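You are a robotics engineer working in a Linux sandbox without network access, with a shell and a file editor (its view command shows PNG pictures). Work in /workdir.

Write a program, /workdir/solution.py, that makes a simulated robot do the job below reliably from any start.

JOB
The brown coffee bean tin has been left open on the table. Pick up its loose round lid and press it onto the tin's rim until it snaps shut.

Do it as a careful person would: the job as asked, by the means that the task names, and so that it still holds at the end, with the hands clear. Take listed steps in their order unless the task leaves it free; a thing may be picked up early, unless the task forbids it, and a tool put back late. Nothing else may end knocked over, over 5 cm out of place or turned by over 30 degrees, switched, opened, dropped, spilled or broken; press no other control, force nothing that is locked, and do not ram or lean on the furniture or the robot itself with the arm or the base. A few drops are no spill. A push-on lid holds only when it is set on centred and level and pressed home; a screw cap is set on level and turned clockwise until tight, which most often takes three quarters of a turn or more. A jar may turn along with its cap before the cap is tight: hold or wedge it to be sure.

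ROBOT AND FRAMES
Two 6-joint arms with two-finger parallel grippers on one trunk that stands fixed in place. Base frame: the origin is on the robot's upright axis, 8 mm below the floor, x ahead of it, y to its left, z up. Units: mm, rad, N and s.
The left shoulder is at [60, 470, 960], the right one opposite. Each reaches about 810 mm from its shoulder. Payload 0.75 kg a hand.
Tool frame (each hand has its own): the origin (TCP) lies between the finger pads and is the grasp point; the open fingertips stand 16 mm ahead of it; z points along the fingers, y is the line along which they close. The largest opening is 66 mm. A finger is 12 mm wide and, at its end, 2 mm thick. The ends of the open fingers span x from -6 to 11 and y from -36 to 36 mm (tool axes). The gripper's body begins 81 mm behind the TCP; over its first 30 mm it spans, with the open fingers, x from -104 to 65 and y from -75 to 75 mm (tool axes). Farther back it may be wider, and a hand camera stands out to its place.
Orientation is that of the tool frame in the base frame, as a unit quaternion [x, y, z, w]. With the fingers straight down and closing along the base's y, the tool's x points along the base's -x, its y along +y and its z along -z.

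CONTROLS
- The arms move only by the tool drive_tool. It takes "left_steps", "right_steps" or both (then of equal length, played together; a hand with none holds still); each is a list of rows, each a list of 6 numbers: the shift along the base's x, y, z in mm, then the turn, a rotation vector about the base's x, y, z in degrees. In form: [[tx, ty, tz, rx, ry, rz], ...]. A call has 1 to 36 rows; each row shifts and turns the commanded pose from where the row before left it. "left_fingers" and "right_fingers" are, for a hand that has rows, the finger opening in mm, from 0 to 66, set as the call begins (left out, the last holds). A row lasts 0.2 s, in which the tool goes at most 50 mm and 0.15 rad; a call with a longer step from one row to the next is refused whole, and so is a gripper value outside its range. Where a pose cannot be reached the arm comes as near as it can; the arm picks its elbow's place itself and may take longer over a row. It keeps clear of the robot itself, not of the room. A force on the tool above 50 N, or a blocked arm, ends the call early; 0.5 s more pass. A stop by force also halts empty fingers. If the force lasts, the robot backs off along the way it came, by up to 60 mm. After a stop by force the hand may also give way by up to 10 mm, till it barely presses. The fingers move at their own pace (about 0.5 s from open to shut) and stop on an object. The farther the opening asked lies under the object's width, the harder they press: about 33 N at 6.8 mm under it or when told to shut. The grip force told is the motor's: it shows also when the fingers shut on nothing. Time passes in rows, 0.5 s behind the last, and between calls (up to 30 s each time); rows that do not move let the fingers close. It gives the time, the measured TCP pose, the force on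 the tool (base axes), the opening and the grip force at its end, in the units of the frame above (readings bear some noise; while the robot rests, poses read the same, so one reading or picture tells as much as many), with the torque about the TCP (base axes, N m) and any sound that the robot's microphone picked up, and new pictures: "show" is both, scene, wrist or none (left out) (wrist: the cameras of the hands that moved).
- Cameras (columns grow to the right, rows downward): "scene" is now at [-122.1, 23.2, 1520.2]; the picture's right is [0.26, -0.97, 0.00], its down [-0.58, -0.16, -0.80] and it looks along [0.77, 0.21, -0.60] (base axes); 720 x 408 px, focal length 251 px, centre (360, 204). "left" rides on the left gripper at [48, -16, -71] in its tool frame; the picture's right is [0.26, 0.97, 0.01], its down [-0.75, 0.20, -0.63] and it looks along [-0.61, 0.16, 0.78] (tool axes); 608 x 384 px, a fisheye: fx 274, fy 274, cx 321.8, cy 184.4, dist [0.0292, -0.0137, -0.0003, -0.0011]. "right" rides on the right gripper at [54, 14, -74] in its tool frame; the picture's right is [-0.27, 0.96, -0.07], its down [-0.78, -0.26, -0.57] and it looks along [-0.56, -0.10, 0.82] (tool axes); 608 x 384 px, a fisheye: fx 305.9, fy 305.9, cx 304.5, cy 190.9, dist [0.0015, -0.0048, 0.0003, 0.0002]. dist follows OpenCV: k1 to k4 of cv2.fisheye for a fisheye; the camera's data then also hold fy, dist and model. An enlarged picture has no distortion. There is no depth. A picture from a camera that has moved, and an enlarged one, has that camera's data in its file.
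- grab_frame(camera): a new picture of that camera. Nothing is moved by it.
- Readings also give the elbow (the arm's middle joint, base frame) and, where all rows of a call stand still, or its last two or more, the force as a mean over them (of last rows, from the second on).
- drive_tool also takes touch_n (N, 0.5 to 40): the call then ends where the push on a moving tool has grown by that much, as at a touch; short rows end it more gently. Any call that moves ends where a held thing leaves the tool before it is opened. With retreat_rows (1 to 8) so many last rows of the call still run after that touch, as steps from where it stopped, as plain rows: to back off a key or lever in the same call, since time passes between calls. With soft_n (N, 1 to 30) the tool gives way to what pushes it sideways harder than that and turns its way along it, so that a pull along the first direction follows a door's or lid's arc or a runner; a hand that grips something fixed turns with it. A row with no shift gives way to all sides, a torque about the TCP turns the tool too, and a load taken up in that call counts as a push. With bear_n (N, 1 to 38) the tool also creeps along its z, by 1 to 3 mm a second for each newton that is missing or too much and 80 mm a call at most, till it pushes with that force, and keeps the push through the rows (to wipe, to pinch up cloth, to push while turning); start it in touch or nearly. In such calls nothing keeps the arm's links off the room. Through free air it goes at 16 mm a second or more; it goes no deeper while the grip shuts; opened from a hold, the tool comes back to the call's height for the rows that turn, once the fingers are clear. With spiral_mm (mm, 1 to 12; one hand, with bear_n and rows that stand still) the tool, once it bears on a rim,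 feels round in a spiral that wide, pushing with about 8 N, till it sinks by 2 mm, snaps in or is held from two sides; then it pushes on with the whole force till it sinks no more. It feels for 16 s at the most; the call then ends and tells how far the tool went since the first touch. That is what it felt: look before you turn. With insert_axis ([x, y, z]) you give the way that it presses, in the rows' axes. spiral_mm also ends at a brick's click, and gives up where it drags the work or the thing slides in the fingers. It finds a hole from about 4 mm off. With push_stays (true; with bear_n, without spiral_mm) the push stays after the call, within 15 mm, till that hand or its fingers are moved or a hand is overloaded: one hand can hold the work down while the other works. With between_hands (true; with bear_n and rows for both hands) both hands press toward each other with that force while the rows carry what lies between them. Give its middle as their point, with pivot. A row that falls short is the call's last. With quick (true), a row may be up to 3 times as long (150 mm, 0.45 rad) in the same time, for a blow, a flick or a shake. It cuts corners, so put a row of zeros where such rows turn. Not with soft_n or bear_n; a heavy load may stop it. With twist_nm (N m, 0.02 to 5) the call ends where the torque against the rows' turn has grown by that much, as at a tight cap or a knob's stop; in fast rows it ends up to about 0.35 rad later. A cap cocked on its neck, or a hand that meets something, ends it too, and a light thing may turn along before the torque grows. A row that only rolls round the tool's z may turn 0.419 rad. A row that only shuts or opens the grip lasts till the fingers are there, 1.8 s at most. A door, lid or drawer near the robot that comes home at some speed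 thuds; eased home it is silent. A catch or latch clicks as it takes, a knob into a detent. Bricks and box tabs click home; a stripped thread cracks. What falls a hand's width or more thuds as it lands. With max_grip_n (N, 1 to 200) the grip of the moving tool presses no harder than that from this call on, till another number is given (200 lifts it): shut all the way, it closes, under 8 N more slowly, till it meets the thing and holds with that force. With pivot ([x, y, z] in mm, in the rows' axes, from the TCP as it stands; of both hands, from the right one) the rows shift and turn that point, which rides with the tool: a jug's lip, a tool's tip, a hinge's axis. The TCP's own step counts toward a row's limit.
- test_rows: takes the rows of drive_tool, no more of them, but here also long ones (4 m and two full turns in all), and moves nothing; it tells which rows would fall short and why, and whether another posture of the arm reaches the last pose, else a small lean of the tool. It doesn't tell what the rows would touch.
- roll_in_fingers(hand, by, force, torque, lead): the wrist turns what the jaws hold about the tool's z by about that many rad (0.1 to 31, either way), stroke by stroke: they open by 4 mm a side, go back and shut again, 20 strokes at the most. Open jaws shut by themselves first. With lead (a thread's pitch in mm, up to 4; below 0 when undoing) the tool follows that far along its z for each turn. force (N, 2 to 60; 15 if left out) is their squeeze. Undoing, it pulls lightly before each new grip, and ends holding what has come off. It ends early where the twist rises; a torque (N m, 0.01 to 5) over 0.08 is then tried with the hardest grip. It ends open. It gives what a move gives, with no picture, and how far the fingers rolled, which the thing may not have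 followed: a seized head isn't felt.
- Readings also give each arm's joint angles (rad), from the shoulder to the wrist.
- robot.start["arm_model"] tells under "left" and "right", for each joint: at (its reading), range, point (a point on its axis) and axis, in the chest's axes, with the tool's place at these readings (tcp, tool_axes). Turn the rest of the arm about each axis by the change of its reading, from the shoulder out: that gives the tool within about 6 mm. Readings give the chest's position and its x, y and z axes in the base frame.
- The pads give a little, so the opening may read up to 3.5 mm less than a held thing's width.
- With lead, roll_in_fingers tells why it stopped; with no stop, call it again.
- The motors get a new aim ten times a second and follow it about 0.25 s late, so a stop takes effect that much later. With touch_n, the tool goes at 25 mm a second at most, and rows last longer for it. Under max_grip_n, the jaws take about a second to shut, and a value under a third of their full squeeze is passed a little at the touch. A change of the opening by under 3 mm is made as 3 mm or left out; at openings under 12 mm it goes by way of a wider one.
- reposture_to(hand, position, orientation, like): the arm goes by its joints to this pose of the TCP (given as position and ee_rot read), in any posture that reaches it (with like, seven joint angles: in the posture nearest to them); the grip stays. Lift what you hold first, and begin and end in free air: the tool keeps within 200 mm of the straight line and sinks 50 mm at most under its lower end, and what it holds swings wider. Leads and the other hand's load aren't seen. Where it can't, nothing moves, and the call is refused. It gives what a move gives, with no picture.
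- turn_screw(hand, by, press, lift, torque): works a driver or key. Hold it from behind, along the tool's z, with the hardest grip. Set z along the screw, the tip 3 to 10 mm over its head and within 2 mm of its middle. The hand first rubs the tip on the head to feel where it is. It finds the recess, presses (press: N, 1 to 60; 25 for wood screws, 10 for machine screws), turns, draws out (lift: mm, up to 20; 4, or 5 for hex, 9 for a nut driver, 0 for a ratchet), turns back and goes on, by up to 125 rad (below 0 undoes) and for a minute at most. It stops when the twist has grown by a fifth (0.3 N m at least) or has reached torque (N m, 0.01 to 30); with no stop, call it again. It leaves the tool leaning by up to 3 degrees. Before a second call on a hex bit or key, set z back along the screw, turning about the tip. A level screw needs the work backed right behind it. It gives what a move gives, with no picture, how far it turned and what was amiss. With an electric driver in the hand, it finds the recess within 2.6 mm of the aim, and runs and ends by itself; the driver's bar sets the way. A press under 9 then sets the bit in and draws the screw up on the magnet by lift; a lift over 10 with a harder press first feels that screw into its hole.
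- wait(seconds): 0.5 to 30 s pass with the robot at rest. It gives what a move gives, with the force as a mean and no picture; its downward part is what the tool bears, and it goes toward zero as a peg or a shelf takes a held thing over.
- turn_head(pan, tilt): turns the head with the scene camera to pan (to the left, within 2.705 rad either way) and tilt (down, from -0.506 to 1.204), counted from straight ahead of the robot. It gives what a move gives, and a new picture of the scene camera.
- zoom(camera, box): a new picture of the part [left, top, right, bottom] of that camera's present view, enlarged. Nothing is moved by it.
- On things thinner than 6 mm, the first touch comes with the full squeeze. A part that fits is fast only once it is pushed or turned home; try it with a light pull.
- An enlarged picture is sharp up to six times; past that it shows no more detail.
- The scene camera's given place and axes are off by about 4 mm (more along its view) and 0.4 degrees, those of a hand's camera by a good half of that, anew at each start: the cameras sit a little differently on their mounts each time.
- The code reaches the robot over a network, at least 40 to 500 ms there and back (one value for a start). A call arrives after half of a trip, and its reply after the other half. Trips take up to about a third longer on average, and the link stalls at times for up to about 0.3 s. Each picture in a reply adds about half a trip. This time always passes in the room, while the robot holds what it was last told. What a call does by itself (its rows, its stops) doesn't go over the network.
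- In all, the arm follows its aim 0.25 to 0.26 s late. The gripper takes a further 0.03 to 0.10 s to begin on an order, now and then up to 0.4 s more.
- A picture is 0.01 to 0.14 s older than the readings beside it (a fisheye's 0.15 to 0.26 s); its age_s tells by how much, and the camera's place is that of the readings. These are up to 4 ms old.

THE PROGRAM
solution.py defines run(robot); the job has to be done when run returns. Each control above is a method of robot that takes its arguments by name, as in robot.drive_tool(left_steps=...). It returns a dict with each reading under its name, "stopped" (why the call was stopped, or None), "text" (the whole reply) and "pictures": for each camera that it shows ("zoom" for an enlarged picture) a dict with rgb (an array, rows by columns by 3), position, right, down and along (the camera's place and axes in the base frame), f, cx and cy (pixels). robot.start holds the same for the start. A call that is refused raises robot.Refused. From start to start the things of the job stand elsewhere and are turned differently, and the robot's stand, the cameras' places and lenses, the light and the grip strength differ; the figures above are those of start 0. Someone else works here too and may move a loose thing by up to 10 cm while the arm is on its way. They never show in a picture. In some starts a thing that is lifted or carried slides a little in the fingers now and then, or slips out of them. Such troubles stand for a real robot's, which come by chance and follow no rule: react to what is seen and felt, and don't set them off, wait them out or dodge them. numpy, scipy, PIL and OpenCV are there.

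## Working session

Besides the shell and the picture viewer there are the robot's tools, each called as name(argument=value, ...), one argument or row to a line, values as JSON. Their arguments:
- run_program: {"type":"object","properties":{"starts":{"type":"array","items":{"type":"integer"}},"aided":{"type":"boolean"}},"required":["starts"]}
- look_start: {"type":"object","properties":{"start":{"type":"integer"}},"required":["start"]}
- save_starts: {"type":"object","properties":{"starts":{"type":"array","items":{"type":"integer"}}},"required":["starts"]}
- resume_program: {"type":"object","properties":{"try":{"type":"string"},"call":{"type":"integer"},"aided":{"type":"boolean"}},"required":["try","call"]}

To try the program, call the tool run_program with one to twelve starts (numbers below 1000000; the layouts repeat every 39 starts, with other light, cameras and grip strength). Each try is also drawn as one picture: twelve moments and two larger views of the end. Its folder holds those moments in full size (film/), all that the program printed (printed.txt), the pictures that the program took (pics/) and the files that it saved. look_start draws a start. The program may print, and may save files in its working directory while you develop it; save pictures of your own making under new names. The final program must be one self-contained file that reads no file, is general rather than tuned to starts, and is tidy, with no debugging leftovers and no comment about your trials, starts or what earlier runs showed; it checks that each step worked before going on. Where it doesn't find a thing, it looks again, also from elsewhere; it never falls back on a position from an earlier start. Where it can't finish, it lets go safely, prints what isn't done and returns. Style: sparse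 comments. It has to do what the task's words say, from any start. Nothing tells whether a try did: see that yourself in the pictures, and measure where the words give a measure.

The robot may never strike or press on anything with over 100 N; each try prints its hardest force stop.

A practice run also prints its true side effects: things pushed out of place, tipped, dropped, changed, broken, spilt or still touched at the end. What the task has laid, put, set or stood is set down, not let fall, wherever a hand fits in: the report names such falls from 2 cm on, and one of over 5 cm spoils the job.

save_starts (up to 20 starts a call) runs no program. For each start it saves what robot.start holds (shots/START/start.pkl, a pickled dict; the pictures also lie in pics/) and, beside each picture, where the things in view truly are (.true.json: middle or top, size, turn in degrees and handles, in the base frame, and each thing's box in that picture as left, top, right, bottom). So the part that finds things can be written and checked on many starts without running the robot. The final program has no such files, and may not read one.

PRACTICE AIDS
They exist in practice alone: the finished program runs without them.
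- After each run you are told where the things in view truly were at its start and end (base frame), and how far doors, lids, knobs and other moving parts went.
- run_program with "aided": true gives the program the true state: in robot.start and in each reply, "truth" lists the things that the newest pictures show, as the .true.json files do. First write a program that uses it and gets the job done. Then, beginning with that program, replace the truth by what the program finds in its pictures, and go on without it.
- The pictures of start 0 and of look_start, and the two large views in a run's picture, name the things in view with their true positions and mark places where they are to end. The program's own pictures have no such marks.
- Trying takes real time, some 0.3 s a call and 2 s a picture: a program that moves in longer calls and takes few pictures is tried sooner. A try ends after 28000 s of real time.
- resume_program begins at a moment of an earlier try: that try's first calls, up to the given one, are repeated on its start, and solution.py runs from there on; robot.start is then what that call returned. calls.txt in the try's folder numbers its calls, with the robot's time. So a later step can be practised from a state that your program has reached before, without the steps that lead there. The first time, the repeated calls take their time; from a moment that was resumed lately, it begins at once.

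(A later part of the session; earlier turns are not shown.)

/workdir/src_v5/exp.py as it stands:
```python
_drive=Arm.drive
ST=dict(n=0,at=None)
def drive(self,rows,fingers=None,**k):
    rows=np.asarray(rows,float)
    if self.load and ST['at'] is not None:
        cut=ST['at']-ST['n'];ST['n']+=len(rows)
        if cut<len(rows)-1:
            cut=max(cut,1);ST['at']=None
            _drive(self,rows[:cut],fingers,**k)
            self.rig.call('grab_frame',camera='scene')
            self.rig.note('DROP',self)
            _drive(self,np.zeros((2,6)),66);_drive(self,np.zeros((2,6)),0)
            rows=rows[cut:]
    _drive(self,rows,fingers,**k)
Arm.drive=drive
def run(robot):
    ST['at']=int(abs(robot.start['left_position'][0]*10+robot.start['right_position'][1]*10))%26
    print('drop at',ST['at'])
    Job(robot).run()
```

```bash
cd /workdir && ls && cat mk.sh && wc -l src/*.py && cat src/e_task.py
```

```text
__pycache__
e1.py
e2.py
e3.py
e4.py
e5.py
e6.py
e7.py
ed.py
exp_drop.py
exp_resume.py
lay.py
ld.py
lg.sh
lib.py
mk.sh
mont.py
ortho.py
pics
probe.py
rel.py
runs
shots
sol_run040.py
solution.py
src
src_hook
src_p2
src_v3
src_v4
src_v5
start0
t1.py
t10.py
t11.py
t12.py
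t13.py
t2.py
t3.py
t4.py
t5.py
t6.py
t7.py
t8.py
t9.py
cd /workdir
case $1 in
 dbg) cat src/[a-z]_*.py src/dbg.py src/dbg2.py > solution.py;;
 exp) cat src/[a-z]_*.py src/dbg.py src/dbg2.py src/exp.py > solution.py;;
 *) cat src/[a-z]_*.py | python3 -c "
import sys,re
s=sys.stdin.read()
s=re.sub(r'(?m)^ *self\.note\(.*\n','',s).replace('    def note(self, *what):\n        pass\n\n','')
sys.stdout.write(s)" > solution.py;;
esac
python3 -m py_compile solution.py
   89 src/a_head.py
  431 src/b_vision.py
  170 src/base.py
  258 src/c_arm.py
  187 src/d_plan.py
   32 src/dbg.py
   59 src/dbg2.py
  478 src/e_task.py
   17 src/exp.py
 1721 total


class Job(Rig, Scene):
    """The steps of the job."""

    def __init__(self, robot):
        Rig.__init__(self, robot)
        Scene.__init__(self, self.arms)
        self.deeper = 0.0
        self.regrips = self.nudges = 0
        self.way_back = None
        self.unchecked = list(self.arms)

    def travel(self, arm, goal, fingers=None):
        opening = max(arm.opening, fingers or 0)
        arm.follow(self.route(arm, goal, opening), fingers=fingers, free=arm.aim_known)

    def rest(self, arm):
        """Take the arm out of the way; with the lid in hand, only straight up, till the head sees under it."""
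        if arm.load:
            arm.grip(0, 3)
        if arm.opening < JAWS_EMPTY:
            arm.load = None
        if arm.load:
            arm.go(np.r_[arm.p[:2], self.tin.p[2] + (180 if self.setbacks < 2 else 260)], free=arm.aim_known)
        elif np.abs(arm.q - arm.zero - arm.rest).max() > 0.1:
            self.travel(arm, arm.rest + arm.zero)
        if not arm.aim_known:
            arm.settle()
        arm.set_zero(arm.level_zero if arm.load else np.zeros(6))

    def look_closely(self, drum, shift, hide=None):
        view = self.scene_view(drum.hull(), 16)
        return fit(view, drum, shift, hidden=hide and hide.cover(view, 3))

    def confirm(self, drum, hide=None):
        now = self.look_closely(drum, [15, 15, 0], hide)
        self.note("confirm", None, now.p - drum.p, now.support, now.seen)
        expect(now.seen < 0.3 or now.support < 0.6 or norm(now.p - drum.p) < 7, "things have been moved")

    def survey(self):
        """Find the tin and, unless a hand has it, the lid."""
        holding = any(arm.load for arm in self.arms)
        tin_found = False
        for pan in (0.0, 0.35, -0.35):
            wide = self.wide_view(pan)
            close = self.spot_tin(wide)
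            if close is None:
                continue
            tin_found = True
            self.lid = None if holding else self.spot_lid_on_tin(close) or find_lid(wide, self.tin)
            self.spot_surroundings(wide)
            self.note("survey", None, pan, self.tin.p, self.tin.support, self.lid and self.lid.p, self.lid and self.edge and self.edge.depth(self.lid.p), *[o.p for o in self.others])
            if self.edge and (holding or self.lid):
                return
        expect(tin_found, "the brown tin is not in sight")
        expect(self.edge, "the table's edge is not in sight")
        self.lid = self.lid or self.look_behind_tin()

    def spot_tin(self, wide):
        """Note where the tin is and give the close picture of it, or None."""
        looks = [self.look_at_tin(self.tin)] if self.tin else []
        if not looks or looks[0][0].support < 0.65:
            guess = find_tin(wide)
            looks += [self.look_at_tin(guess)] if guess else []
        tin, view = max(looks, key=lambda look: look[0].support, default=(None, None))
        if tin is None or tin.support < 0.45:
            return None
        self.tin = tin
        return view

    def look_at_tin(self, guess):
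        """The tin's height is taken from the first look, when no lid is on it."""
        view = self.scene_view(guess.hull(), 16)
        if self.tin is None:
            return best_fit(view, guess, 8), view
        place = view.on_level(view.project(guess.p - 60 * UP), self.tin.p[2] - 60) + 60 * UP
        return fit_tin_body(view, self.tin.moved(place - self.tin.p), [10, 10, 0]), view

    def spot_lid_on_tin(self, view):
        lid = find_lid_on_tin(view, self.tin)
        brown, uneven = face_colour(view, lid, view.blind)
        self.note("on tin", None, lid.p - self.tin.p, lid.axis / DEG, lid.support, brown, uneven)
        return lid if lid.support > 0.5 and brown > 0.8 and uneven < 0.33 else None

    def spot_surroundings(self, view):
        hidden = np.any([view.blind] + [drum.cover(view, 6) for drum in (self.tin, self.lid) if drum], axis=0)
        self.edge = self.edge or find_edge(view, (self.lid or self.tin).p, self.tin.p[2] - self.tin.height, hidden)
        if self.edge:
            self.others = find_other_tins(view, self.tin, self.edge, hidden)

    def look_behind_tin(self):
        away = unit(flat(self.tin.p - self.head.p))
        for beyond, aside in ((70, 0), (30, 90), (30, -90)):
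            above = self.tin.p + beyond * away + aside * np.cross(UP, away) + 40 * UP
            plan = self.plan_touch([above], [0 * UP])[1]
            if plan is None:
                continue
            arm, q, _ = plan
            self.travel(arm, q, fingers=0)
            view = self.hand_view(arm)
            self.rest(arm)
            tin = fit(view, self.tin, 14, 3 * DEG)
            lid = find_lid(view, tin, 2 * DEG)
            self.note("behind", arm, tin.p - self.tin.p, tin.support, lid and lid.p)
            if lid:
                return Drum(self.tin.p + flat(lid.p - tin.p) + (lid.height - tin.height) * UP, lid.radius, lid.height)
        raise Setback("the lid is not in sight")

    def check_camera(self, arm):
        """Where the fingers did not stand out in the hand's picture, look again with the table behind them."""
        edge = self.edge
        R = np.column_stack([-edge.inward, edge.along, -UP])
        for share in (0.5, 0.3, 0.7):
            place = self.tin.p + share * flat(arm.shoulder - self.tin.p) + 90 * UP
            q = self.hardship(arm, [place - (edge.depth(place) + 45) * edge.inward], R, JAWS_OPEN)[1]
            if arm.lens_support < 0.9 and q is not None:
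                self.note("lens", arm, arm.lens_support, arm.lens.p)
                self.travel(arm, q, fingers=JAWS_OPEN)
                arm.mount_camera(self.hand_picture(arm))
                self.note("lens", arm, arm.lens_support, arm.lens.p)
        self.rest(arm)

    def sight(self, arm, what, guess, shift, find):
        """Find a thing with the hand's camera, from farther off if need be. Gives the picture too."""
        for least, move in ((0.65, None), (0.6, 15 * UP - 20 * arm.R[:, 2]), (0.45, 10 * UP - 15 * arm.R[:, 0])):
            if move is not None:
                arm.shift(move)
            view = self.hand_view(arm)
            found = find(view)
            self.note("sight", arm, what, shift, found.p - guess.p, found.axis / DEG, found.support, found.seen)
            if found.support > least and found.seen > 0.25 and norm(found.p - guess.p) < 12 + 2.5 * shift:
                return view, found
        raise Setback(f"the {what} is not where it was")

    def see_lid(self, arm, lid, shift):
        def find(view):
            return best_fit(view, lid, shift, 3 * DEG, self.tin.cover(view, 5))

        return self.sight(arm, "lid", lid, shift, find)

    def see_open_tin(self, arm, tin, shift):
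        def find(view):
            guess = OpenTin(tin.p, tin.radius, tin.height, tin.R)
            return best_fit(view, guess, shift, 3 * DEG, arm.load.held_at(arm.p, arm.R).cover(view, 5))

        self.check_hold(arm)
        return arm.calibrate(self.sight(arm, "tin", tin, shift, find)[1], self.tin)

    def see_top(self, arm, lid, shift):
        seen = self.sight(arm, "lid", lid, shift, lambda view: best_fit(view, lid, shift, 3 * DEG))[1]
        return arm.calibrate(seen, self.lid)

    def touch(self, arm, p):
        """Let the fingertips down on what lies at about p, till they bear on it lightly."""
        arm.go(p + 9 * UP, step=6)
        while arm.p[2] > p[2] - 14:
            before = arm.p[2]
            arm.go(np.r_[p[:2], before - 1], step=0.6, push=-3 * UP)
            if before - arm.p[2] < 1:
                return
        raise Setback("the fingers met nothing")

    def drag(self, arm, p, move):
        """Draw the lid along with the fingertips set on top of it."""
        self.touch(arm, p)
        self.note("touch", arm, arm.p - p)
        end = arm.p + move
        arm.go(arm.p, push=-5 * UP)
        arm.go(end, step=4, push=2 * unit(move) - 5 * UP)
        arm.go(arm.p + 8 * UP, step=3, free=False)

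    def shove(self, arm, lid, move):
        """Push the lid along with the fingertips let down behind its rim."""
        way = unit(move)
        tips = WEDGE @ arm.R.T
        level = tips[:, 2].min() + 7.5
        tips = tips[tips[:, 2] < level]
        front = np.average(tips, axis=0, weights=np.exp(tips @ way / 2))
        p = lid.p + lid.radius * (lid.axis @ way * UP - way) - np.r_[front[:2], level]
        arm.go([p - 14 * way + 35 * UP, p - 14 * way], step=6)
        self.note("shove", arm)
        arm.go(p + move, step=3, free=False)
        arm.shift(15 * UP - 8 * way, step=5)

    def slide(self, spot):
        """Move the lid over the table to the spot, or a stroke nearer to it."""
        arm, q, offset = self.plan_slide(spot)[1]
        R = arm.pose(q)[1]
        self.travel(arm, q, fingers=0)
        lid = arm.calibrate(self.see_lid(arm, self.lid, 14)[1], self.lid)
        on_top = (0 if offset is None else offset) - TIP * R[:, 2]
        arm.go(lid.p + on_top + 40 * UP, R)
        view, lid = self.see_lid(arm, lid, 4)
        guess = self.edge.moved(lid.p - self.lid.p).moved(0, turn_between(UP, lid.axis), lid.p)
        edge = fit(view, guess, [8, 8, 0], yaw=2 * DEG, hidden=lid.cover(view, 3) | self.tin.cover(view, 5))
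        self.note("slide", arm, edge.depth(lid.p), self.edge.depth(self.lid.p), edge.support, spot - self.lid.p, arm.zero / DEG, np.arcsin(-R[2, 2]) / DEG)
        if edge.support < 0.5 or guess.depth(lid.p) > 110:
            edge = guess
        move = flat(spot - self.lid.p) - (edge.depth(lid.p) - self.edge.depth(self.lid.p)) * self.edge.inward
        if offset is None:
            move *= min(1, 60 / norm(move))
            self.shove(arm, lid, move)
        else:
            move -= 45 * unit(move) * (norm(move) > 130)
            self.drag(arm, lid.p + on_top, move)
        arm.go(lid.p + move + on_top + 40 * UP)
        try:
            slid = self.see_lid(arm, lid.moved(move), 6)[1]
        except Setback:
            self.slippery = True
            raise
        self.slippery |= norm(flat(lid.p + move - slid.p)) > 5 + 0.25 * norm(move)
        self.note("after", arm, edge.depth(slid.p))
        self.rest(arm)
        now = self.look_closely(self.lid.moved(move), [8, 8, 1], self.tin)
        error = self.edge.depth(now.p) - edge.depth(slid.p)
        if now.support > 0.6 and abs(error) < 10:
            self.edge = self.edge.moved(error * self.edge.inward)

    def pick(self, arm, q):
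        """Take the lid by its faces where it juts out over the table's edge."""
        R = arm.pose(q)[1]
        self.travel(arm, q, fingers=JAWS_READY)
        self.confirm(self.lid, self.tin)
        lid = arm.calibrate(self.see_lid(arm, self.lid, 14)[1], self.lid)
        arm.go(self.grasp_places(lid, R)[1], R)
        lid = arm.calibrate(self.see_lid(arm, lid, 3)[1], self.lid)
        self.note("near", arm, np.arcsin(-R[2, 2]) / DEG, bearing(R[:, 2] @ self.edge.R) / DEG, lid.p - self.lid.p, arm.zero / DEG)
        ready, around, grip, lifted = np.add(self.grasp_places(lid, R)[2:], self.deeper * R[:, 2])
        arm.go(ready, R, step=6)
        arm.go(around, step=5)
        self.note("around", arm)
        arm.go(grip, step=5)
        self.note("raised", arm)
        if norm(arm.p - grip) > 7:
            self.deeper = max(self.deeper - 4, -8)
            arm.go(arm.p + ready - around, step=5, free=False)
            raise Setback("the fingers caught on the table")
        arm.grip(0, 3)
        if arm.opening < JAWS_EMPTY:
            self.deeper = min(self.deeper + 1.5, 4.5)
            arm.go(lifted, step=6)
            raise Setback("the fingers missed the lid")
        level = attitude(bearing(R[:, 2]), 0, np.sign(R[2, 1]))
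        held = level.T @ rot([np.pi * self.upturned, 0, 0])
        arm.load = Drum(flat(lid.p - around) @ level + lid.height / 2 * held[:, 2], lid.radius, lid.height, held)
        inward = (LEDGE + 10 - self.edge.depth(self.lid.p)) * self.edge.inward
        arm.level_zero, self.setbacks = arm.zero, 0
        self.way_back = arm.line(arm.q, lifted, R, 6)[-1], grip + inward, around + inward, ready
        arm.go(lifted, step=6)
        self.note("lifted", arm)

    def put_back(self, arm):
        lifted, grip, around, ready = self.way_back
        if arm.opening < SKIRT_HOLD:
            return self.lay_on_back(arm, around + 70 * self.edge.inward)
        arm.set_zero(arm.level_zero)
        self.travel(arm, lifted)
        arm.go(grip, step=6, free=False)
        arm.load = None
        arm.go(around, step=4, fingers=JAWS_READY + 6)
        arm.go(ready - 10 * unit(flat(arm.R[:, 2])), step=5)

    def lay_on_back(self, arm, middle):
        """Set down a lid that hangs by its skirt; with the fingers pointing down it lies upside down."""
        arm.load = Drum([0, -arm.sign * LID_RADIUS, TIP + LID_HEIGHT / 2], LID_RADIUS, LID_HEIGHT)
        for dip, skew in product(np.array([85, 70, 55, 40]) * DEG, (0, 0.7, -0.7)):
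            ahead = heading(bearing(middle - arm.shoulder) + skew)
            R = attitude(bearing(ahead), dip, arm.sign)
            p = middle + LID_RADIUS * (ahead + 2 * np.cos(dip) * UP) - TIP * R[:, 2]
            q = self.hardship(arm, [p + 60 * UP, p], R, 16, table=False)[1]
            if q is not None:
                break
        expect(q is not None, "there is no room to set the lid down")
        self.travel(arm, q)
        arm.go(p, step=5, free=False)
        arm.load = None
        arm.grip(16, 3)
        arm.shift(-40 * R[:, 2], step=5)

    def check_hold(self, arm):
        expect(arm.opening > JAWS_EMPTY, "the lid slipped out of the fingers")
        if arm.opening < (FLAT_HOLD if self.regrips < 3 else SKIRT_HOLD):
            self.note("droop", arm)
            self.regrips += 1
            self.deeper -= 2.5
            self.put_back(arm)
            raise Setback("the lid hung askew in the fingers")

    def lay_place(self, R, load, tin):
        """Where the tool has the lid just over the rim and the lower fingertip at the tin's wall, and the way in."""
        corners = np.array([[-4, 0, 16], [9, 0, 16]]) @ R.T - load.height / 2 * np.sign(R[2, 1]) * R[:, 1]
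        tip = corners.mean(0)
        inward = unit(flat(R @ load.p - tip))
        return tin.p - tip - (tin.radius + np.ptp(corners @ inward) / 2) * inward - 3.5 * UP, inward

    def aim_lid(self, arm, R, tin):
        """The same, set right by where the head sees the held lid over the tin: it can swivel in the fingers."""
        p, held = arm.p + self.tin.p - tin.p, arm.R
        guess = arm.load.held_at(p, held)
        view = self.scene_view(np.vstack([self.tin.hull(), guess.ring(1.5)]), 10, hide_loads=False)
        lid = best_fit(view, guess, [7, 7, 1], 3 * DEG, self.tin.cover(view, 2))
        self.note("head", arm, lid.p - guess.p, (lid.axis - guess.axis) / DEG, lid.support, lid.seen)
        expect(lid.support > 0.5 or lid.seen < 0.2, "the lid has shifted in the fingers")
        if lid.seen < 0.2:
            return self.lay_place(R, arm.load, tin)
        pad, ray = p + TIP * held[:, 2] + lid.height / 2 * guess.axis, unit(lid.p - view.p)
        lid = lid.moved((pad - lid.p) @ lid.axis / (ray @ lid.axis) * ray)
        load = lid.moved(-p, rotvec(held.T), p)
        place, inward = self.lay_place(R, load, tin)
        short = (tin.p - place - R @ load.p) @ inward
        self.note("aim", arm, guess.p - 6 * guess.axis - self.tin.p, lid.p - 6 * lid.axis - self.tin.p, arm.load.p, load.p, short)
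        return place + np.clip((short - LAY_SHORT) / 2, -3, 3) * inward, inward

    def ease(self, arm):
        """Where the rim holds the hand up, stop bearing on it."""
        goal = arm.pose(arm.goal)[0]
        if arm.p[2] > goal[2] + 2.5:
            self.note("ease", arm)
            arm.go(np.r_[goal[:2], arm.p[2] + 1.5], step=2, free=False)

    def lay(self, arm):
        """Set the lid on the rim a little short of the middle, so that the lower finger comes free, and seat it."""
        self.check_hold(arm)
        side = np.sign(arm.load.axis[1])
        plan = self.plan_lay(arm, side)[1]
        expect(plan, "the tin is out of reach")
        q, R = plan
        ahead = unit(flat(R[:, 2]))
        self.travel(arm, q)
        self.confirm(self.tin)
        tin = self.see_open_tin(arm, self.tin, 14)
        arm.go(tin.p - (tin.radius + 26) * ahead - 5 * R[:, 0] + 42 * UP, R)
        tin = self.see_open_tin(arm, tin, 4)
        place, inward = self.lay_place(R, arm.load, tin)
        arm.go(place - 7 * inward + 16 * UP, R, step=6)
        self.check_hold(arm)
        place, inward = self.aim_lid(arm, R, tin)
        arm.go([place - 7 * inward + 12 * UP, place - 7 * inward], step=3, free=False)
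        self.note("over", arm, np.arcsin(-R[2, 2]) / DEG, inward * 10)
        self.ease(arm)
        arm.shift(7 * inward, step=2, free=False)
        self.note("in", arm)
        self.ease(arm)
        arm.grip(LID_HEIGHT + 6)
        arm.shift(-3 * ahead, fingers=40, free=False)
        self.note("open", arm)
        arm.shift(-27 * ahead, step=5)
        arm.grip(0, 3)
        expect(arm.opening < JAWS_EMPTY, "the lid stayed in the fingers")
        arm.load, self.nudges = None, 0
        if side == arm.sign:
            arm.level_zero = arm.zero
        arm.shift(10 * UP - 30 * ahead, R=attitude(bearing(ahead), 3 * DEG, side))
        self.seat(arm, tin.p - self.tin.p)

    def seat(self, arm, drift):
        """Push the side of the lid that juts out toward the tin, till the lid drops over the rim.

        The drift is how far from the head's figures the arm finds things here.
        """
        for overrun in (3, 5.5, 8):
            view = self.scene_view(self.tin.hull(), 16)
            tin = fit_tin_body(view, self.tin, [5, 5, 0])
            expect(tin.support > 0.4, "the tin is not where it was")
            self.tin = tin
            lid = self.spot_lid_on_tin(view)
            expect(lid, "the lid is not on the tin")
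            out = unit(jut(lid, tin))
            if norm(jut(lid, tin)) < SEATED or out @ arm.R[:, 2] > -0.2:
                return
            # The fingertips follow the skirt, which rises as the lid nears its seat.
            reach = max(norm(flat(lid.p - tin.p)), 10) + 12
            way = [tin.p + drift + (lid.radius + NOSE_RADIUS + gap) * out - low * UP - arm.R @ NOSE
                   for gap, low in ((reach, 0.45 * reach + 2), (15, 8.5), (-overrun, 4.5))]
            arm.go([way[0] + 8 * out, way[0]], step=8)
            arm.go(way[1:], step=2.5, free=False)
            self.note("pushed", arm, overrun, jut(lid, tin))
            arm.go([way[-1] + 15 * out, way[-1] + 15 * out - 50 * arm.R[:, 2] + 10 * UP], step=7)

    def hover(self, arm, q, offset):
        """Bring the shut fingers over the lid on the tin. Gives the lid as seen there, and the place to touch it."""
        R = arm.pose(q)[1]
        on_top = offset - TIP * R[:, 2] - 2 * R[:, 0]
        self.travel(arm, q, fingers=0)
        lid = self.see_top(arm, self.lid, 14)
        arm.go(lid.p + on_top + 35 * UP, R)
        lid = self.see_top(arm, lid, 4)
        return lid, lid.p + on_top

    def straighten(self):
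        """Bring a lid that lies askew onto its seat, from above."""
        self.nudges += 1
        out = unit(jut(self.lid, self.tin))
        move = -(norm(flat(self.lid.p - self.tin.p)) + 2 * self.nudges) * out
        plan = self.plan_touch([self.lid.p, self.lid.p + (self.lid.radius + 30) * out], [0 * UP], tin=False)[1]
        self.note("straighten", None, move, plan and np.arcsin(-plan[0].pose(plan[1])[1][2, 2]) / DEG)
        if plan:
            self.shove(plan[0], self.hover(*plan)[0], move)
        else:
            plan = self.plan_press()
            self.drag(plan[0], self.hover(*plan)[1], move)

    def press(self):
        """Press on the lid's middle, harder and harder till it snaps, and once more after a light snap."""
        arm, q, offset = self.plan_press()
        p = self.hover(arm, q, offset)[1]
        self.touch(arm, p)
        self.nudges = 0
        for force in (6, 9, 12, 15, 18, 22, 26, 30, 33, 36, 39, 42):
            snapped = self.snapped
            arm.go(np.r_[p[:2], arm.p[2]], push=-force * UP)
            self.note("force", arm, force, self.snapped)
            if snapped or self.snapped and force > 22 or norm(arm.read("force")) > 45:
                break
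        self.note("pressed", arm, force, arm.p - p)
        for share in (0.6, 0.2):
            arm.go(np.r_[p[:2], arm.p[2]], push=-share * force * UP)
        arm.go(arm.p + 15 * UP, step=3, free=False)

    def advance(self):
        """Look with the hands clear, then take the step that is due. Tells whether the tin is shut."""
        for arm in self.arms:
            self.rest(arm)
        holder = next((arm for arm in self.arms if arm.load), None)
        if holder and self.setbacks > 3:
            self.put_back(holder)
            return False
        self.survey()
        while self.unchecked:
            self.check_camera(self.unchecked.pop())
        if holder:
            self.lay(holder)
        elif self.lid.p[2] < self.tin.p[2] - 50:
            view = self.scene_view(self.lid.hull(), 16)
            self.sounds, self.upturned = [], shows_hollow(view, self.lid, view.blind | self.tin.cover(view, 3))
            plan = self.edge.depth(self.lid.p) < LEDGE + 11 and self.plan_grasp([(0, self.lid.p)])
            if plan:
                self.pick(*plan[1:])
                self.lay(plan[1])
            else:
                self.slide(self.next_spot())
        elif self.snapped:
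            return True
        elif norm(jut(self.lid, self.tin)) > SEATED and self.nudges < 3:
            self.straighten()
        else:
            self.press()
        return False

    def note(self, *what):
        pass

    def run(self):
        trouble = "the lid has not snapped"
        for _ in range(30):
            try:
                if self.advance():
                    print("The lid has snapped shut on the tin.")
                    return
                self.setbacks = 0
            except Setback as setback:
                trouble = setback
                self.setbacks += 1
                self.note("SETBACK", None, setback)
                if self.setbacks == 10:
                    break
        for arm in self.arms:
            with suppress(Setback):
                if arm.load and arm.opening > JAWS_EMPTY:
                    self.put_back(arm)
                self.rest(arm)
        print(f"Not done: the tin is not shut; {trouble}.")


def run(robot):
    Job(robot).run()
```

```bash
cd /workdir && cat src/a_head.py src/exp.py src/dbg.py src/dbg2.py ed.py
```

```text
"""Shut the open brown tin with its push-on lid.

The lid is wider than the jaws, so it is slid part way over the table's edge, taken by its
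faces, laid on the rim, pushed onto its seat and pressed home with the shut fingers.
Between the steps the head looks at the table afresh, and what it sees decides what comes next.
"""
import copy
from contextlib import suppress
from functools import cached_property
from itertools import product

import cv2
import numpy as np
from scipy.optimize import least_squares
from scipy.spatial.transform import Rotation

UP = np.array([0.0, 0.0, 1.0])
DEG = np.pi / 180
CIRCLE = np.array([[np.cos(a), np.sin(a), 0.0] for a in np.arange(0, 360, 5) * DEG])
RANDOM = np.random.default_rng(0)
TIP = 14.0
FISHEYE_FIELD = 1.1
STAND_FRONT, STAND_TOP = 180.0, 833.0
WORKSPACE = np.array([[250, 430, 720], [250, -430, 720], [850, 0, 850]])
LID_RADIUS, LID_HEIGHT, LID_PLATE = 45.5, 12.0, 3.0
TIN_RADIUS, TIN_HEIGHT = 42.0, 116.0
HOVER = 85.0  # fingertips over what they are about to touch
LEDGE = 18.0  # the lid's middle inside the table's edge, for the grasp
HOLD_BACK = 12.0  # the sliding fingers behind the lid's middle
BITE = 4.5  # fingertips past the lid's rim; deeper, the rim sinks in behind the pads
JAWS_OPEN, JAWS_READY, JAWS_EMPTY = 66.0, 32.0, 1.5
FLAT_HOLD = LID_HEIGHT - 2.2  # the least opening with the rim on the pads
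SKIRT_HOLD = 6.0  # the most opening with the lid swung round and pinched by its skirt
LAY_SHORT = 7.0  # the lid's middle short of the tin's as it is let go
SEATED = 3.5  # the most jut of a lid that lies on its seat
NOSE, NOSE_RADIUS = np.array([2.5, 0.0, 10.0]), 6.0  # the shut fingertips as a ball, in the tool's frame
WEDGE = np.vstack(np.linspace(list(product((-3, 8), (-2, 2), [16])),
                              list(product((-10, 13), (-13, 13), [-8]))))  # the same as points on their edges


class Setback(Exception):
    """A step did not work out."""


def expect(fact, otherwise):
    if not fact:
        raise Setback(otherwise)


def unit(v):
    v = np.asarray(v, float)
    return v / (np.linalg.norm(v, axis=-1, keepdims=True) + 1e-12)


def norm(v):
    return np.linalg.norm(v, axis=-1)


def flat(v):
    return np.asarray(v, float) * [1, 1, 0]


def rot(vector):
    return Rotation.from_rotvec(vector).as_matrix()


def rotvec(matrix):
    return Rotation.from_matrix(matrix).as_rotvec()


def heading(angle):
    return np.array([np.cos(angle), np.sin(angle), 0.0])


def bearing(v):
    return np.arctan2(v[1], v[0])


def turn_between(a, b):
    return unit(np.cross(a, b)) * np.arccos(np.clip(a @ b, -1, 1))


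def attitude(azimuth, dip, side):
    """Tool axes with the fingers dipped and closing in the upright plane; side +1 has y up."""
    z = heading(azimuth) * np.cos(dip) - UP * np.sin(dip)
    x = side * heading(azimuth + np.pi / 2)
    return np.column_stack([x, np.cross(z, x), z])


class Resumed:
    def __init__(s,robot):
        s.r=robot;s.start=dict(robot.start)
        s.start['pictures']={c:robot.grab_frame(camera=c)['pictures'][c] for c in('left','right')}
    def __getattr__(s,n): return getattr(s.r,n)

def run(robot):
    j=Job(Resumed(robot));a=j.arms[1]
    j.tin=Drum([511.7482047260527, -79.84597669228542, 826.6621681627453],TIN_RADIUS,TIN_HEIGHT);j.edge=Edge([380.36799995703285, -46.34174691296415, 710.6621681627454],np.array([[0.6702255595050457, -0.7421574626628423, -6.296113142348103e-11], [0.7421574626628423, 0.6702255595050457, 5.6546025971163916e-11], [2.3210437694710576e-13, -8.462566543794263e-11, 0.9999999999999999]]))
    a.load=Drum([0,6,55],LID_RADIUS,LID_HEIGHT,rot([-np.pi/2,0,0]))
    j.way_back=(None,None,np.array([378,-75,717.]),None)
    j.unchecked=[]
    for i in range(12):
        try:
            if i==1: j.unchecked=list(j.arms)
            if j.advance(): print('done');return
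        except Setback as s: j.note('SETBACK',None,s)

np.set_printoptions(precision=1,suppress=True,linewidth=200)
TR={}
def tr(r):
    for x in r.get('truth',[]):
        if x['name'].startswith('kenya'): TR['tin']=x
        if x['name'].startswith('brazil'): TR['other']=x
    for x in r.get('truth',[]):
        if x['name']=='lid' and max(x['size'])>80:
            if x['centre'][2]>800 and x['tilt']==0 and x['centre'][1]>80 and 'tin' in TR and norm(np.subtract(x['centre'],TR['tin']['centre'])[:2])>70: continue
            TR['lid']=x
    return TR
def extra(r):
    return [l for l in r['text'].split('\n') if l and not l.startswith(('left_','right_','chest','head','time','left j','right j')) and 'of its own' not in l]
def sh(a,tag=''):
    R=a.R;r=a.rig.last
    t=tr(r)
    print(tag,'t',r['time_s'],'p',a.p,'err',a.p-a.pose(a.goal)[0],'dq',(1e3*(a.q-a.goal)).round().astype(int),'dip %.1f'%(-np.degrees(np.arcsin(R[2,2]))),'F',a.read('force').round().astype(int),'w',a.opening,extra(r) or '',[(k,[int(v) for v in t[k]['centre']],t[k]['tilt']) for k in('lid','tin') if k in t])
def zm(rig,P,w=35):
    cam=View(rig.call('grab_frame',camera='scene')['pictures']['scene']) if not hasattr(rig,'cam') else rig.cam
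    tr(rig.last)
    rig.cam=cam
    u,v=cam.project(P)
    return rig.call('zoom',camera='scene',box=[u-w,v-w,u+w,v+w])
def bear(A,pts,M,fs):
    rows=[]
    for P,ff in zip(pts,fs):
        q=A.solve(P,M,A.q);A.goal=q
        lo,hi=A.band(q)
        p,Rr=A.pose(q+lo+(hi-lo)*(A.lean+1)/2+A.strain(q,ff))
        rows.append([*(p-A.aim[0]),*rotvec(Rr@A.aim[1].T)/DEG]);A.aim=p,Rr
    return extra(A.rig.call('drive_tool',**{A.name+'_steps':np.array(rows).tolist()}))

import pickle
def _f(x):
    if isinstance(x,np.ndarray): return '['+' '.join('%.1f'%v for v in x)+']'
    if isinstance(x,(float,np.floating)): return '%.2f'%x
    return str(x)
LOG=open('log.txt','w')
NC=[0]
def _note(self,tag,arm=None,*what):
    t=TR
    s='#%d %s '%(NC[0],tag)
    if arm: s+='%s p%s err%s F%s w%.1f | '%(arm.name[0],_f(arm.p),_f(arm.p-arm.pose(arm.goal)[0]),arm.read('force').round().astype(int),arm.opening)
    s+=' '.join(_f(x) for x in what)+' || '+' '.join('%s%s/%d'%(k,[int(v) for v in t[k]['centre']],t[k]['tilt']) for k in('lid','tin') if k in t)
    print(s,file=LOG,flush=True)
Job.note=_note
_call=Rig.call
def call(self,name,**k):
    r=_call(self,name,**k);NC[0]+=1;tr(r)
    e=extra(r) if name in('drive_tool','reposture_to') else None
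    if e: print('#%d'%NC[0],e,file=LOG,flush=True)
    return r
Rig.call=call
_fit=fit
def fit(view,body,*a,**k):
    b=_fit(view,body,*a,**k)
    if not hasattr(view,'im'): view.im=np.ascontiguousarray(view.rgb[...,::-1].astype('u1'));view.n=NC[0];view.k=0
    view.im[cv2.morphologyEx(view.blind.astype('u1'),cv2.MORPH_GRADIENT,np.ones((2,2)))>0]=(255,0,255)
    c=(0,255,0) if b.support>0.6 else (0,0,255)
    for u in b.trace(view)[1]: cv2.circle(view.im,tuple(int(x) for x in np.clip(u*16,-1e5,1e5)),12,c,-1,cv2.LINE_AA,4)
    cv2.putText(view.im,'%s %.2f %.2f'%(type(b).__name__,b.support,b.seen),(3,34+14*view.k),0,.45,c,1);view.k+=1
    cv2.imwrite('fit%03d.jpg'%view.n,view.im,[cv2.IMWRITE_JPEG_QUALITY,92])
    return b

FL=open('follow.txt','w')
_follow=Arm.follow
def follow(self,path,push=(0,0,0),free=True,**k):
    q0=self.q;b=self.bias.copy()
    _follow(self,path,push,free,**k)
    if free and not np.any(push):
        P=np.vstack([q0,path])
        print(NC[0],self.sign,*[ '%.2f'%(1e3*x) for x in np.r_[self.goal-self.zero,self.goal-q0,P[-1]-P[-2],self.goal-self.q,b[(self.lean>0).astype(int),range(6)],self.lean/1e3]],file=FL,flush=True)
Arm.follow=follow

def _dump(v,tag,*more):
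    pickle.dump((dict(p=v.p,R=v.R,f=v.f,c=v.c,dist=v.dist,size=v.size,blind=np.packbits(v.blind),rgb=cv2.imencode('.png',v.rgb.round().astype('u1'))[1]),dict(TR),[m and (m.p,m.R) for m in more]),open('%s%03d.pkl'%(tag,NC[0]),'wb'))
_flot=find_lid_on_tin
def find_lid_on_tin(view,tin,*a,**k):
    _dump(view,'on',tin)
    return _flot(view,tin,*a,**k)
_sv=Rig.scene_view
def scene_view(self,*a,**k):
    v=_sv(self,*a,**k);_dump(v,'head',self.tin,self.lid,self.edge);return v
Rig.scene_view=scene_view
_bf=best_fit
def best_fit(view,body,shift,tilt=0.0,hidden=None):
    r=_bf(view,body,shift,tilt,hidden)
    if view.dist is not None and body.height>50 or view.dist is None and body.height<50:
        _dump(view,'tin' if body.height>50 else 'held',body,r)
    return r
def sub(f,*pairs):
    s=open(f).read()
    for a,b in pairs:
        assert s.count(a)==1,(f,a,s.count(a))
        s=s.replace(a,b)
    open(f,'w').write(s)
def between(f,a,b,new):
    s=open(f).read();i=s.index(a);j=s.index(b,i) if b else len(s)
    open(f,'w').write(s[:i]+new+s[j:])
A,B,C,D,T=['/workdir/src/'+x+'.py' for x in('a_head','b_vision','c_arm','d_plan','e_task')]
```

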